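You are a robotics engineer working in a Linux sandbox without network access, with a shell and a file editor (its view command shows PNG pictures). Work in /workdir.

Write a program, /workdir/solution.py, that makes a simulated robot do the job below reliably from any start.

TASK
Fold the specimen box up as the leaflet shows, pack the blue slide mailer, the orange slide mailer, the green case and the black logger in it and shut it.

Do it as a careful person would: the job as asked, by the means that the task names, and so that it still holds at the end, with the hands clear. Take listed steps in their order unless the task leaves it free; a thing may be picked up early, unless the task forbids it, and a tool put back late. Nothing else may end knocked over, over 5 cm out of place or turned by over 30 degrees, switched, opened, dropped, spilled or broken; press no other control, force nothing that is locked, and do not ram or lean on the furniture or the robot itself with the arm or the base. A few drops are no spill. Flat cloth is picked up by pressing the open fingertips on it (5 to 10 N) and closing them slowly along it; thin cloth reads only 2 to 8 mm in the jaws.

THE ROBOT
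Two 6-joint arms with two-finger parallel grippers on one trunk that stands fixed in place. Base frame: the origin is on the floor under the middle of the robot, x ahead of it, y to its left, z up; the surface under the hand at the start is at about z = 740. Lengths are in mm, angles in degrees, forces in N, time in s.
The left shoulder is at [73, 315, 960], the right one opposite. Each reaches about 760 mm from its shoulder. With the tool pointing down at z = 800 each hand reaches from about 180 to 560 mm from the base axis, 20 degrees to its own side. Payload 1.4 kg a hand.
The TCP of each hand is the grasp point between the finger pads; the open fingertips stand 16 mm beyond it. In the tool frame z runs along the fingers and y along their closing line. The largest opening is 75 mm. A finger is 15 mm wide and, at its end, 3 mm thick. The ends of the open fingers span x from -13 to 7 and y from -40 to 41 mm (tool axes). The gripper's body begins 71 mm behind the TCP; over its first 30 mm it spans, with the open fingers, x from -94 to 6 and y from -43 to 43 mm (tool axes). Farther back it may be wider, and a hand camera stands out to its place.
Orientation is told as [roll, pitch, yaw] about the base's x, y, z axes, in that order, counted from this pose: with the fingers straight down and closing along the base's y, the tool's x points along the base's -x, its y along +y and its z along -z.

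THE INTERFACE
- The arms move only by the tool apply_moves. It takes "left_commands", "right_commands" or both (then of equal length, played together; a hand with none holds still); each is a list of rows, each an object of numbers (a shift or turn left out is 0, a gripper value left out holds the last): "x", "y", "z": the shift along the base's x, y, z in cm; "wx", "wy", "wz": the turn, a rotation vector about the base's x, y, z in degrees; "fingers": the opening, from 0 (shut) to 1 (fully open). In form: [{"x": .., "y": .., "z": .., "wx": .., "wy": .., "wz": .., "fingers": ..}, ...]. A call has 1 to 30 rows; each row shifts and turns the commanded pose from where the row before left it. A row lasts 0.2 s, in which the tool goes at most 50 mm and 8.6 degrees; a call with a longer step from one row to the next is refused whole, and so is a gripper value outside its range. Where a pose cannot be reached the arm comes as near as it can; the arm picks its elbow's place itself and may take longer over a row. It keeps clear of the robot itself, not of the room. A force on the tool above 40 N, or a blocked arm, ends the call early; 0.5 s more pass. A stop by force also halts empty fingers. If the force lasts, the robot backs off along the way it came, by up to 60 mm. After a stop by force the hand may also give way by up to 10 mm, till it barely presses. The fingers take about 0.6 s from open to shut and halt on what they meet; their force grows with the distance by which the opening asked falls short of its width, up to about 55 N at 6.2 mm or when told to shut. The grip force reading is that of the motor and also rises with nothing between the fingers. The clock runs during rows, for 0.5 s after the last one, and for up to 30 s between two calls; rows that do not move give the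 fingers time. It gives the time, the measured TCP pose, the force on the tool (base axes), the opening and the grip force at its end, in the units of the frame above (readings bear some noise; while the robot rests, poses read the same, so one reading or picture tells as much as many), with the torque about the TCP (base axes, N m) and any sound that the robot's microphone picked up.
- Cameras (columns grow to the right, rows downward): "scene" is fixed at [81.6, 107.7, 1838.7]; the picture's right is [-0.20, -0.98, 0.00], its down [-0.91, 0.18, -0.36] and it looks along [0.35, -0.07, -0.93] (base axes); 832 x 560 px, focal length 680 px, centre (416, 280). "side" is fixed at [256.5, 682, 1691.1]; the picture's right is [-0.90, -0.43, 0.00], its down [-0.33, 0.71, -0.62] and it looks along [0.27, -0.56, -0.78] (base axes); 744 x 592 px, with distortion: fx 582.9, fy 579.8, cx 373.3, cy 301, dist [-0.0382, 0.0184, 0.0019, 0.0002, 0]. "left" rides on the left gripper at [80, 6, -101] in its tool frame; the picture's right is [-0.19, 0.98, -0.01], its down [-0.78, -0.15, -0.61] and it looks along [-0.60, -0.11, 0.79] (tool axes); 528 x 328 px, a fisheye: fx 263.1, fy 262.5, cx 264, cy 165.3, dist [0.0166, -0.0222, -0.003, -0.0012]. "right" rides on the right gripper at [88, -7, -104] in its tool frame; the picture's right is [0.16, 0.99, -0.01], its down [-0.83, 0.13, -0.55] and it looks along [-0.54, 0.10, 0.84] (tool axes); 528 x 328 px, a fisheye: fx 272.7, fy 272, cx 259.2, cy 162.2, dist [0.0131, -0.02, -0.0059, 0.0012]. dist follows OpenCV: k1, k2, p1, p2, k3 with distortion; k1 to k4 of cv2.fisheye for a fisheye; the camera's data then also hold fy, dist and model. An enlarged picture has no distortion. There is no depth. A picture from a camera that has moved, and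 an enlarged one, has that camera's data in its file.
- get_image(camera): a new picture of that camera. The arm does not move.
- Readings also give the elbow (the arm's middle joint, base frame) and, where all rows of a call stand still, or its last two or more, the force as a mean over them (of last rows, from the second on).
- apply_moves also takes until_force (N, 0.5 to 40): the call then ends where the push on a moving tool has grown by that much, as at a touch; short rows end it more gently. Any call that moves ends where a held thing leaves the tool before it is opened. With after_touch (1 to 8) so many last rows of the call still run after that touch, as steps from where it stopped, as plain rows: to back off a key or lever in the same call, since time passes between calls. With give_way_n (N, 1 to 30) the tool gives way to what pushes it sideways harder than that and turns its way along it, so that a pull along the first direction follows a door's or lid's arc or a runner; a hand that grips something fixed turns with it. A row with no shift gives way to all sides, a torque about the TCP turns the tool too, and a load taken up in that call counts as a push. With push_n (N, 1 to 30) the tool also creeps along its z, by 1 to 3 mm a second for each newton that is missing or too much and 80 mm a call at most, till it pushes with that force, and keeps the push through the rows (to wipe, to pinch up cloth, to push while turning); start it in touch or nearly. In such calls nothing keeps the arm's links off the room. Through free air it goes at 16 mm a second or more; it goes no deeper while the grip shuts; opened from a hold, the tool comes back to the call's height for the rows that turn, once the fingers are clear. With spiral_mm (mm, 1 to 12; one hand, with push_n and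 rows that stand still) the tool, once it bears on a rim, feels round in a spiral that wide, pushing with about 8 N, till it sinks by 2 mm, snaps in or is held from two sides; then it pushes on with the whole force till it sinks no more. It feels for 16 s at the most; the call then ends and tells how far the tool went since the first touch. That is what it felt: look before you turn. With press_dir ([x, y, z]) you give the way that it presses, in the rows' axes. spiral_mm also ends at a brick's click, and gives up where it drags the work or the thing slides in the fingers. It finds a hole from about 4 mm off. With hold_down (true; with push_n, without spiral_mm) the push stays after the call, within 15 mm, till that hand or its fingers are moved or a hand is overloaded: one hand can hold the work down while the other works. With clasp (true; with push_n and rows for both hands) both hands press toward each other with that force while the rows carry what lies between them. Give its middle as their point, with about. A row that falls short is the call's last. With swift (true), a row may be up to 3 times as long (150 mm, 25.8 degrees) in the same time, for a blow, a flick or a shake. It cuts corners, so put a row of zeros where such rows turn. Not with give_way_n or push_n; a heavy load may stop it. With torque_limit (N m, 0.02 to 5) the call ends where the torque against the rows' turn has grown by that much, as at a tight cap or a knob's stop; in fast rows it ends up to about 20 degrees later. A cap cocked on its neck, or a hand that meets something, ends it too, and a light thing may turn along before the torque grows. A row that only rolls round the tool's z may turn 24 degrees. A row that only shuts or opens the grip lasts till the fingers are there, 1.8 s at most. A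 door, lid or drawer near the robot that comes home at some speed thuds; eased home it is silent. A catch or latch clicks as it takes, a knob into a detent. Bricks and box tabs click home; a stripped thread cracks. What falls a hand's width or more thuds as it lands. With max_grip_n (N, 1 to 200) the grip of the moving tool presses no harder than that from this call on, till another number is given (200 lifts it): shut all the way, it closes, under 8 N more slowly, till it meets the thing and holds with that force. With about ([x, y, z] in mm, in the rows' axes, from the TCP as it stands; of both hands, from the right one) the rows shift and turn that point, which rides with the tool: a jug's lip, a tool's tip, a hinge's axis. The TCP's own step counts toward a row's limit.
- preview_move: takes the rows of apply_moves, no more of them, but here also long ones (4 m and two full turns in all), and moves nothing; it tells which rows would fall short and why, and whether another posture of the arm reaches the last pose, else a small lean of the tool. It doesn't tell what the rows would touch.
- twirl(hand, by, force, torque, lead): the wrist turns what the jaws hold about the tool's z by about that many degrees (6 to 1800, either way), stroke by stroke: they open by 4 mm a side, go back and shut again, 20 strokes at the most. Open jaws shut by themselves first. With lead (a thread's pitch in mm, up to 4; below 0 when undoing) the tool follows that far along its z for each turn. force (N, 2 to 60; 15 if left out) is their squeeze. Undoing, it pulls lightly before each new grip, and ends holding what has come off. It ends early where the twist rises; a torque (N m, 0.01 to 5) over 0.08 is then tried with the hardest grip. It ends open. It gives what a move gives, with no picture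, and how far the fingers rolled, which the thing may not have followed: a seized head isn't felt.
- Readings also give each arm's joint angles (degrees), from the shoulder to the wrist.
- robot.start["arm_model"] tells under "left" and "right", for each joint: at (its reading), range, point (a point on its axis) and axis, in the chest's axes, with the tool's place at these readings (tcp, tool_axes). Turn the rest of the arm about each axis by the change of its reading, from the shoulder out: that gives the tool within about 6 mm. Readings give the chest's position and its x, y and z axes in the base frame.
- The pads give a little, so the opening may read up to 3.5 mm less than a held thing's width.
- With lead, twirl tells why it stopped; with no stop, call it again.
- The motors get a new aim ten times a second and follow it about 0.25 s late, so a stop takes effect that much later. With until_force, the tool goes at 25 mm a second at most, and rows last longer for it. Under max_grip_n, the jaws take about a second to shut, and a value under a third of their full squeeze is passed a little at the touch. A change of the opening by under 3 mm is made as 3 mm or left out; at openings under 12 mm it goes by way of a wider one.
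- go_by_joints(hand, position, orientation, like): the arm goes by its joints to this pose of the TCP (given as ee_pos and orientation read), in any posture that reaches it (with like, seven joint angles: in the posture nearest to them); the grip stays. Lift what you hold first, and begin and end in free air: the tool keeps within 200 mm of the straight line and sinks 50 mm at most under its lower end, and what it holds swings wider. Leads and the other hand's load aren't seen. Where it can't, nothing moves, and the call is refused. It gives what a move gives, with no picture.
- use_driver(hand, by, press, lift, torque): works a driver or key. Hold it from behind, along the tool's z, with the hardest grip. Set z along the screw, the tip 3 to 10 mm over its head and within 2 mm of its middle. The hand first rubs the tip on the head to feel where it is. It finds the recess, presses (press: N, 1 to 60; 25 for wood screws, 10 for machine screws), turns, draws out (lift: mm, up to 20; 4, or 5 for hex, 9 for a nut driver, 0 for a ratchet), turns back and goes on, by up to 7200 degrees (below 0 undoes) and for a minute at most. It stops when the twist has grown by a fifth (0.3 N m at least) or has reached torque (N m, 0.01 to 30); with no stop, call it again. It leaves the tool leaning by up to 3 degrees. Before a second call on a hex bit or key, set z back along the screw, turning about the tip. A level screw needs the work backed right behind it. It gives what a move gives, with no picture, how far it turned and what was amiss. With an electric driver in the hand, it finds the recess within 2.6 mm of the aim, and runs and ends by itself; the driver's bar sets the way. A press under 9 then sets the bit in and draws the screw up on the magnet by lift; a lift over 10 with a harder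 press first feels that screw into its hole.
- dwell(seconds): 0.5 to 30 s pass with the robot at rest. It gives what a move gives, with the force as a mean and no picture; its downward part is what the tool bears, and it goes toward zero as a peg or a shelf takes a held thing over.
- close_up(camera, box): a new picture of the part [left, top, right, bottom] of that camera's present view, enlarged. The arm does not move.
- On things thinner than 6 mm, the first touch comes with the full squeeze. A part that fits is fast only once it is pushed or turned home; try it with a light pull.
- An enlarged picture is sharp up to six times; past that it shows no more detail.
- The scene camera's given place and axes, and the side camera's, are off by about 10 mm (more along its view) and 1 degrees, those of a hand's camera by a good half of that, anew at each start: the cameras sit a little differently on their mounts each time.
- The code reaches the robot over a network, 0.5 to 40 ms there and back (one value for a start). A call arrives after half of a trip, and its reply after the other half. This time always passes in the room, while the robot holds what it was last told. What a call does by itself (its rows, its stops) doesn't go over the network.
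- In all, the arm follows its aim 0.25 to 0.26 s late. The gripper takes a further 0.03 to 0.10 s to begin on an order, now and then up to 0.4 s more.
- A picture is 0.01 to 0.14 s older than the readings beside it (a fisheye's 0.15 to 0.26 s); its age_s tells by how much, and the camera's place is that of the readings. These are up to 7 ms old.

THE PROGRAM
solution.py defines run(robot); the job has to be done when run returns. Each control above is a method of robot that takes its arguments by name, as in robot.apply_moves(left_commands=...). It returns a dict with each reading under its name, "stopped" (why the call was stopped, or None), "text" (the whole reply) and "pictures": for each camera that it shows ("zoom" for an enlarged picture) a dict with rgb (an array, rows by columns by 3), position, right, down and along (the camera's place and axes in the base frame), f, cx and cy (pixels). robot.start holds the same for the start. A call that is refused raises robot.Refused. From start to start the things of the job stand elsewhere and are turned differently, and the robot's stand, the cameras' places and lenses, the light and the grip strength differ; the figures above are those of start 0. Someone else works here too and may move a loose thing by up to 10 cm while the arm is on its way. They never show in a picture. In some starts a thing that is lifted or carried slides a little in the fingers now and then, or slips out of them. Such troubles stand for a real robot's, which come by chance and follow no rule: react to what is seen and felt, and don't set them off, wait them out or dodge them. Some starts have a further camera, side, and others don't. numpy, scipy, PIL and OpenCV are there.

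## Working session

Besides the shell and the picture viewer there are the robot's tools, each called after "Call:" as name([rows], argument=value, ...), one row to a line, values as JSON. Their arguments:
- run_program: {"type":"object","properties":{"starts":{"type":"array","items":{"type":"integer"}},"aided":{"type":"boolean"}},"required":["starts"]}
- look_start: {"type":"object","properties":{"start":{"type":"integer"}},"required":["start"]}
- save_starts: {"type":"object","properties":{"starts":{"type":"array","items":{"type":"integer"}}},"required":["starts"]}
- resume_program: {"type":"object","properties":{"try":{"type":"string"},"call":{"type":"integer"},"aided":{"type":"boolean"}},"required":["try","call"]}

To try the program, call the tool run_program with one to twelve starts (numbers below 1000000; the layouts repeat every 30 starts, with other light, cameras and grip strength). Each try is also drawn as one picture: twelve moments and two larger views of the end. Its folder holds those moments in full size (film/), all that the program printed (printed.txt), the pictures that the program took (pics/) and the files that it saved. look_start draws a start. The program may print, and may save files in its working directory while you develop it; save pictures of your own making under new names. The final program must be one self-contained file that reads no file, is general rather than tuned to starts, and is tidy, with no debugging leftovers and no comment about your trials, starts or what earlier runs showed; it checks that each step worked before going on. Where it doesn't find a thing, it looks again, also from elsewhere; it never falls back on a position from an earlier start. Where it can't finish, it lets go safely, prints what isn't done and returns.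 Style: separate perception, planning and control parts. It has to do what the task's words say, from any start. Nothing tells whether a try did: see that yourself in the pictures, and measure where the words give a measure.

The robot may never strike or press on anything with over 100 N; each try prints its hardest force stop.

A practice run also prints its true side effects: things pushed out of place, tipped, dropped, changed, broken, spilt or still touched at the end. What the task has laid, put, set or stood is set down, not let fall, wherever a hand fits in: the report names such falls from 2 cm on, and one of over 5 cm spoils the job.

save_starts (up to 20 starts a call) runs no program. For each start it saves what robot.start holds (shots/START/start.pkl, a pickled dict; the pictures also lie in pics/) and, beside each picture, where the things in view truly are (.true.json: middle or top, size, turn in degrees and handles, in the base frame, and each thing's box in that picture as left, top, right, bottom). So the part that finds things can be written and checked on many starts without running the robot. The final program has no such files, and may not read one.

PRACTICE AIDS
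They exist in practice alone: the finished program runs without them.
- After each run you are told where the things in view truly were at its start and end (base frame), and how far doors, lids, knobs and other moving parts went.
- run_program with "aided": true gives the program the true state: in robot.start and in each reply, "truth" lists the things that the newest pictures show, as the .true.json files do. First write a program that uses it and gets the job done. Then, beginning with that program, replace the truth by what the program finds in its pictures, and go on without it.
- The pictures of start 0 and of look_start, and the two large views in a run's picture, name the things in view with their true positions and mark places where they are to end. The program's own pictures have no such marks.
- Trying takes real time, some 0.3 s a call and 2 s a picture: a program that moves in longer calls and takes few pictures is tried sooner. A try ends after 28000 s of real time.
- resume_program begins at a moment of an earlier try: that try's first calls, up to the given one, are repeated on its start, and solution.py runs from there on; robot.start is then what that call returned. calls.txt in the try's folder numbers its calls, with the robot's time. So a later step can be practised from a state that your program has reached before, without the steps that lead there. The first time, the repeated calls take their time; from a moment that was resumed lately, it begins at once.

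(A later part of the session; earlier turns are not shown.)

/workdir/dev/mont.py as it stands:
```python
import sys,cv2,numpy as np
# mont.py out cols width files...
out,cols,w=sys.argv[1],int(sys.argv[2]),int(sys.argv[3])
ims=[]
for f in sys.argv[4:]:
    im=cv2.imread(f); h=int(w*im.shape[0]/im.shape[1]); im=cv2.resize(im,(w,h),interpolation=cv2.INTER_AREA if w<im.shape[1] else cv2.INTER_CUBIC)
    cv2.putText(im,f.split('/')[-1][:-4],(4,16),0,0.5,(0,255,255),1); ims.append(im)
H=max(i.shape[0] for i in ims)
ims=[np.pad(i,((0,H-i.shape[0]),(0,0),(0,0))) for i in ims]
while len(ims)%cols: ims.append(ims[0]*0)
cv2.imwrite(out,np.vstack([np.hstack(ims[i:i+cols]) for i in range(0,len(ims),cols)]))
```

View /workdir/pics/m.png

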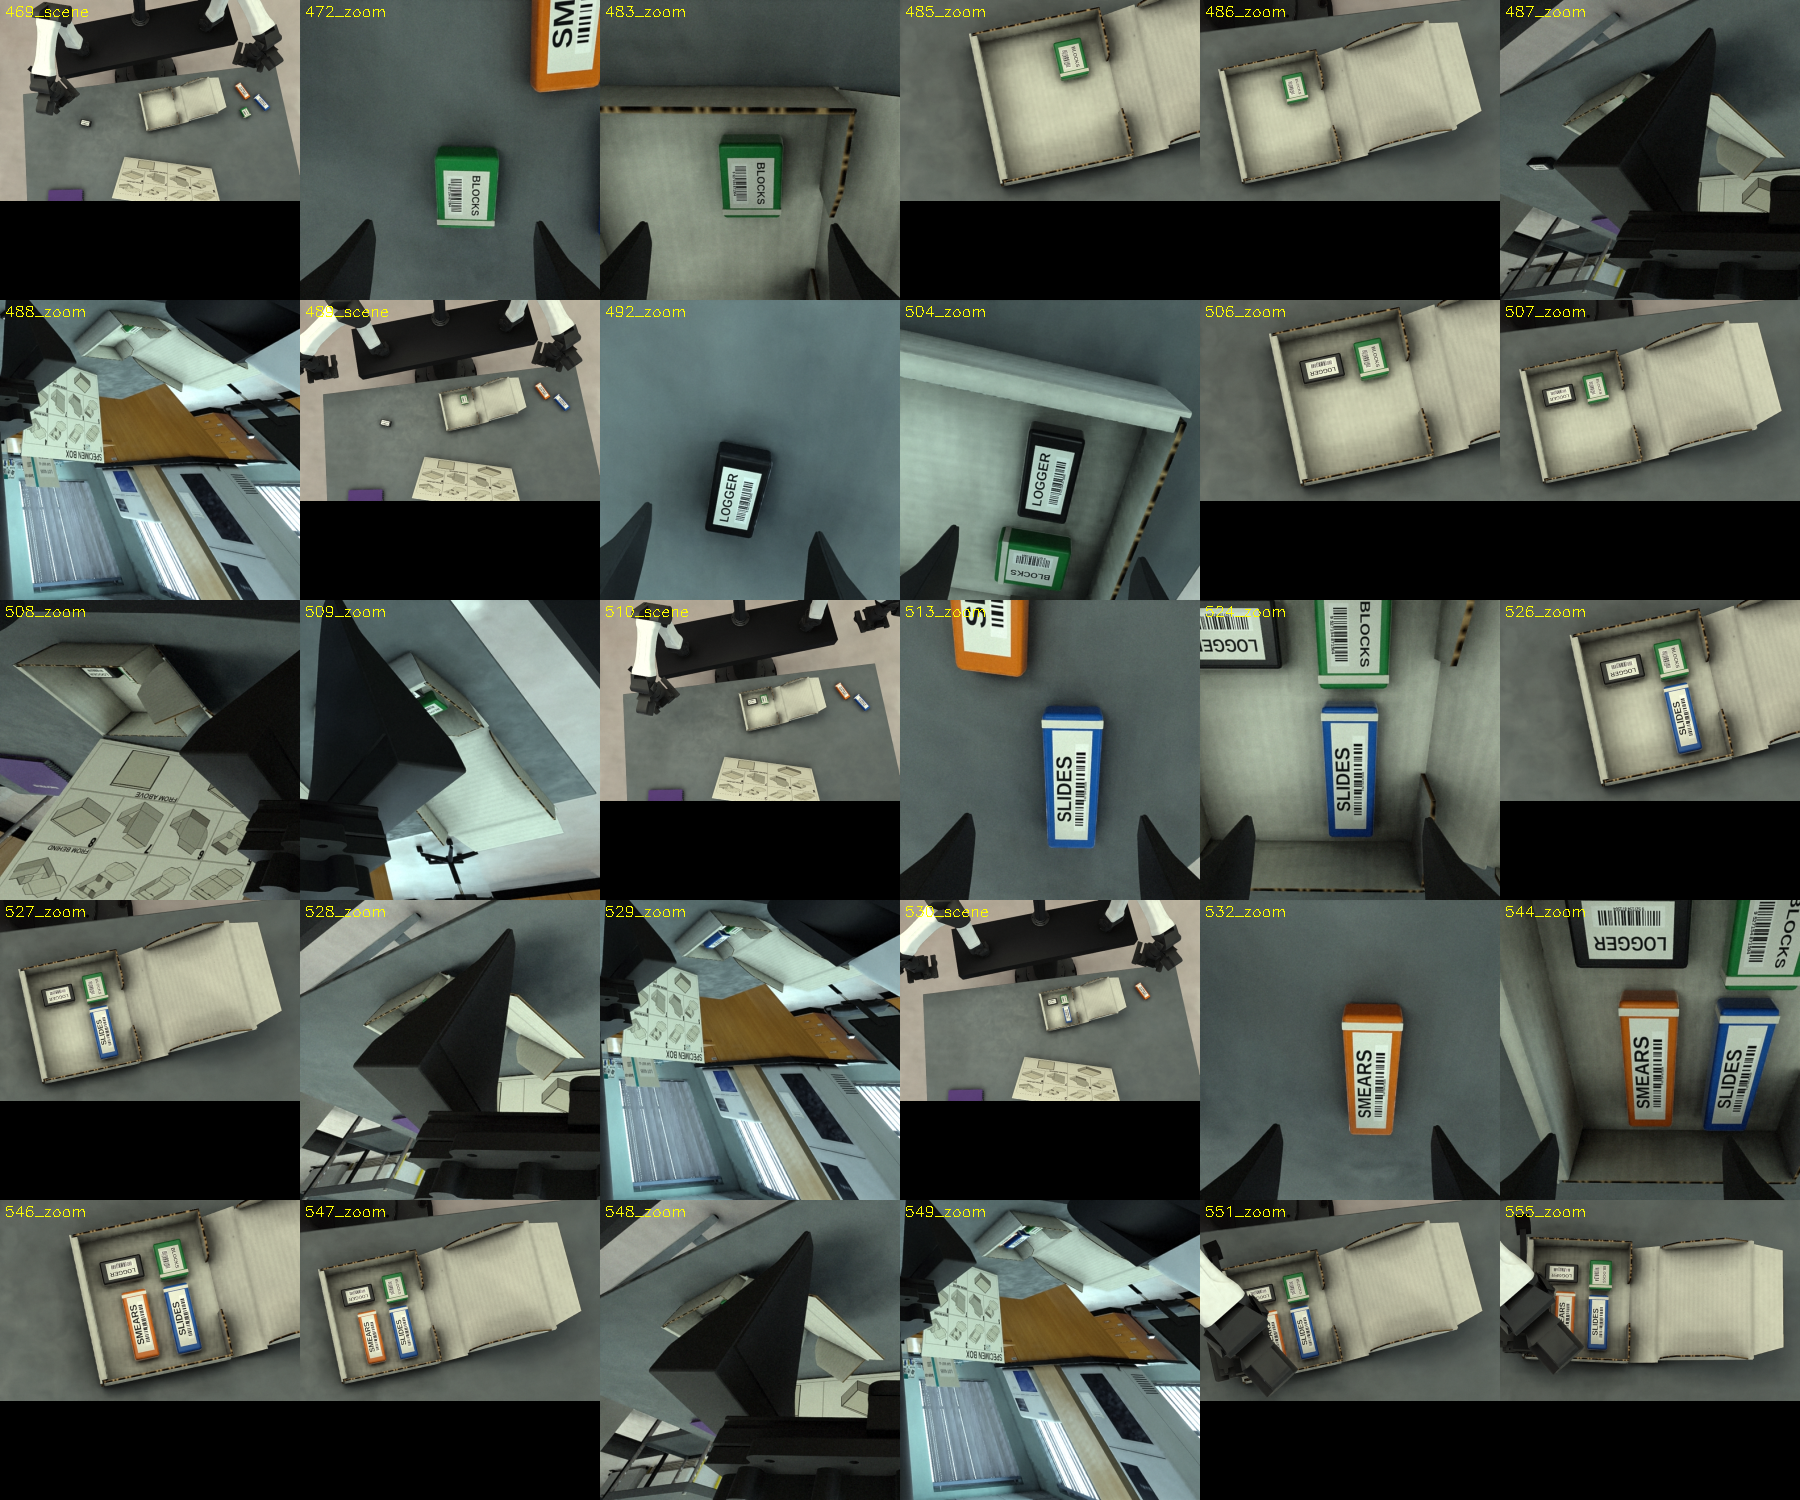

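```bash
cd /workdir && ls runs/068_start1156/film; python3 dev/mont.py pics/m2.png 5 380 $(for d in runs/068_start*; do ls -v $d/pics/*zoom.png | tail -3 | head -1; done) && echo ok
```

```text
00_0s.png
01_51s.png
02_99s.png
03_149s.png
04_201s.png
05_269s.png
06_492s.png
07_641s.png
08_801s.png
09_974s.png
10_1101s.png
11_1303s.png
ok
```

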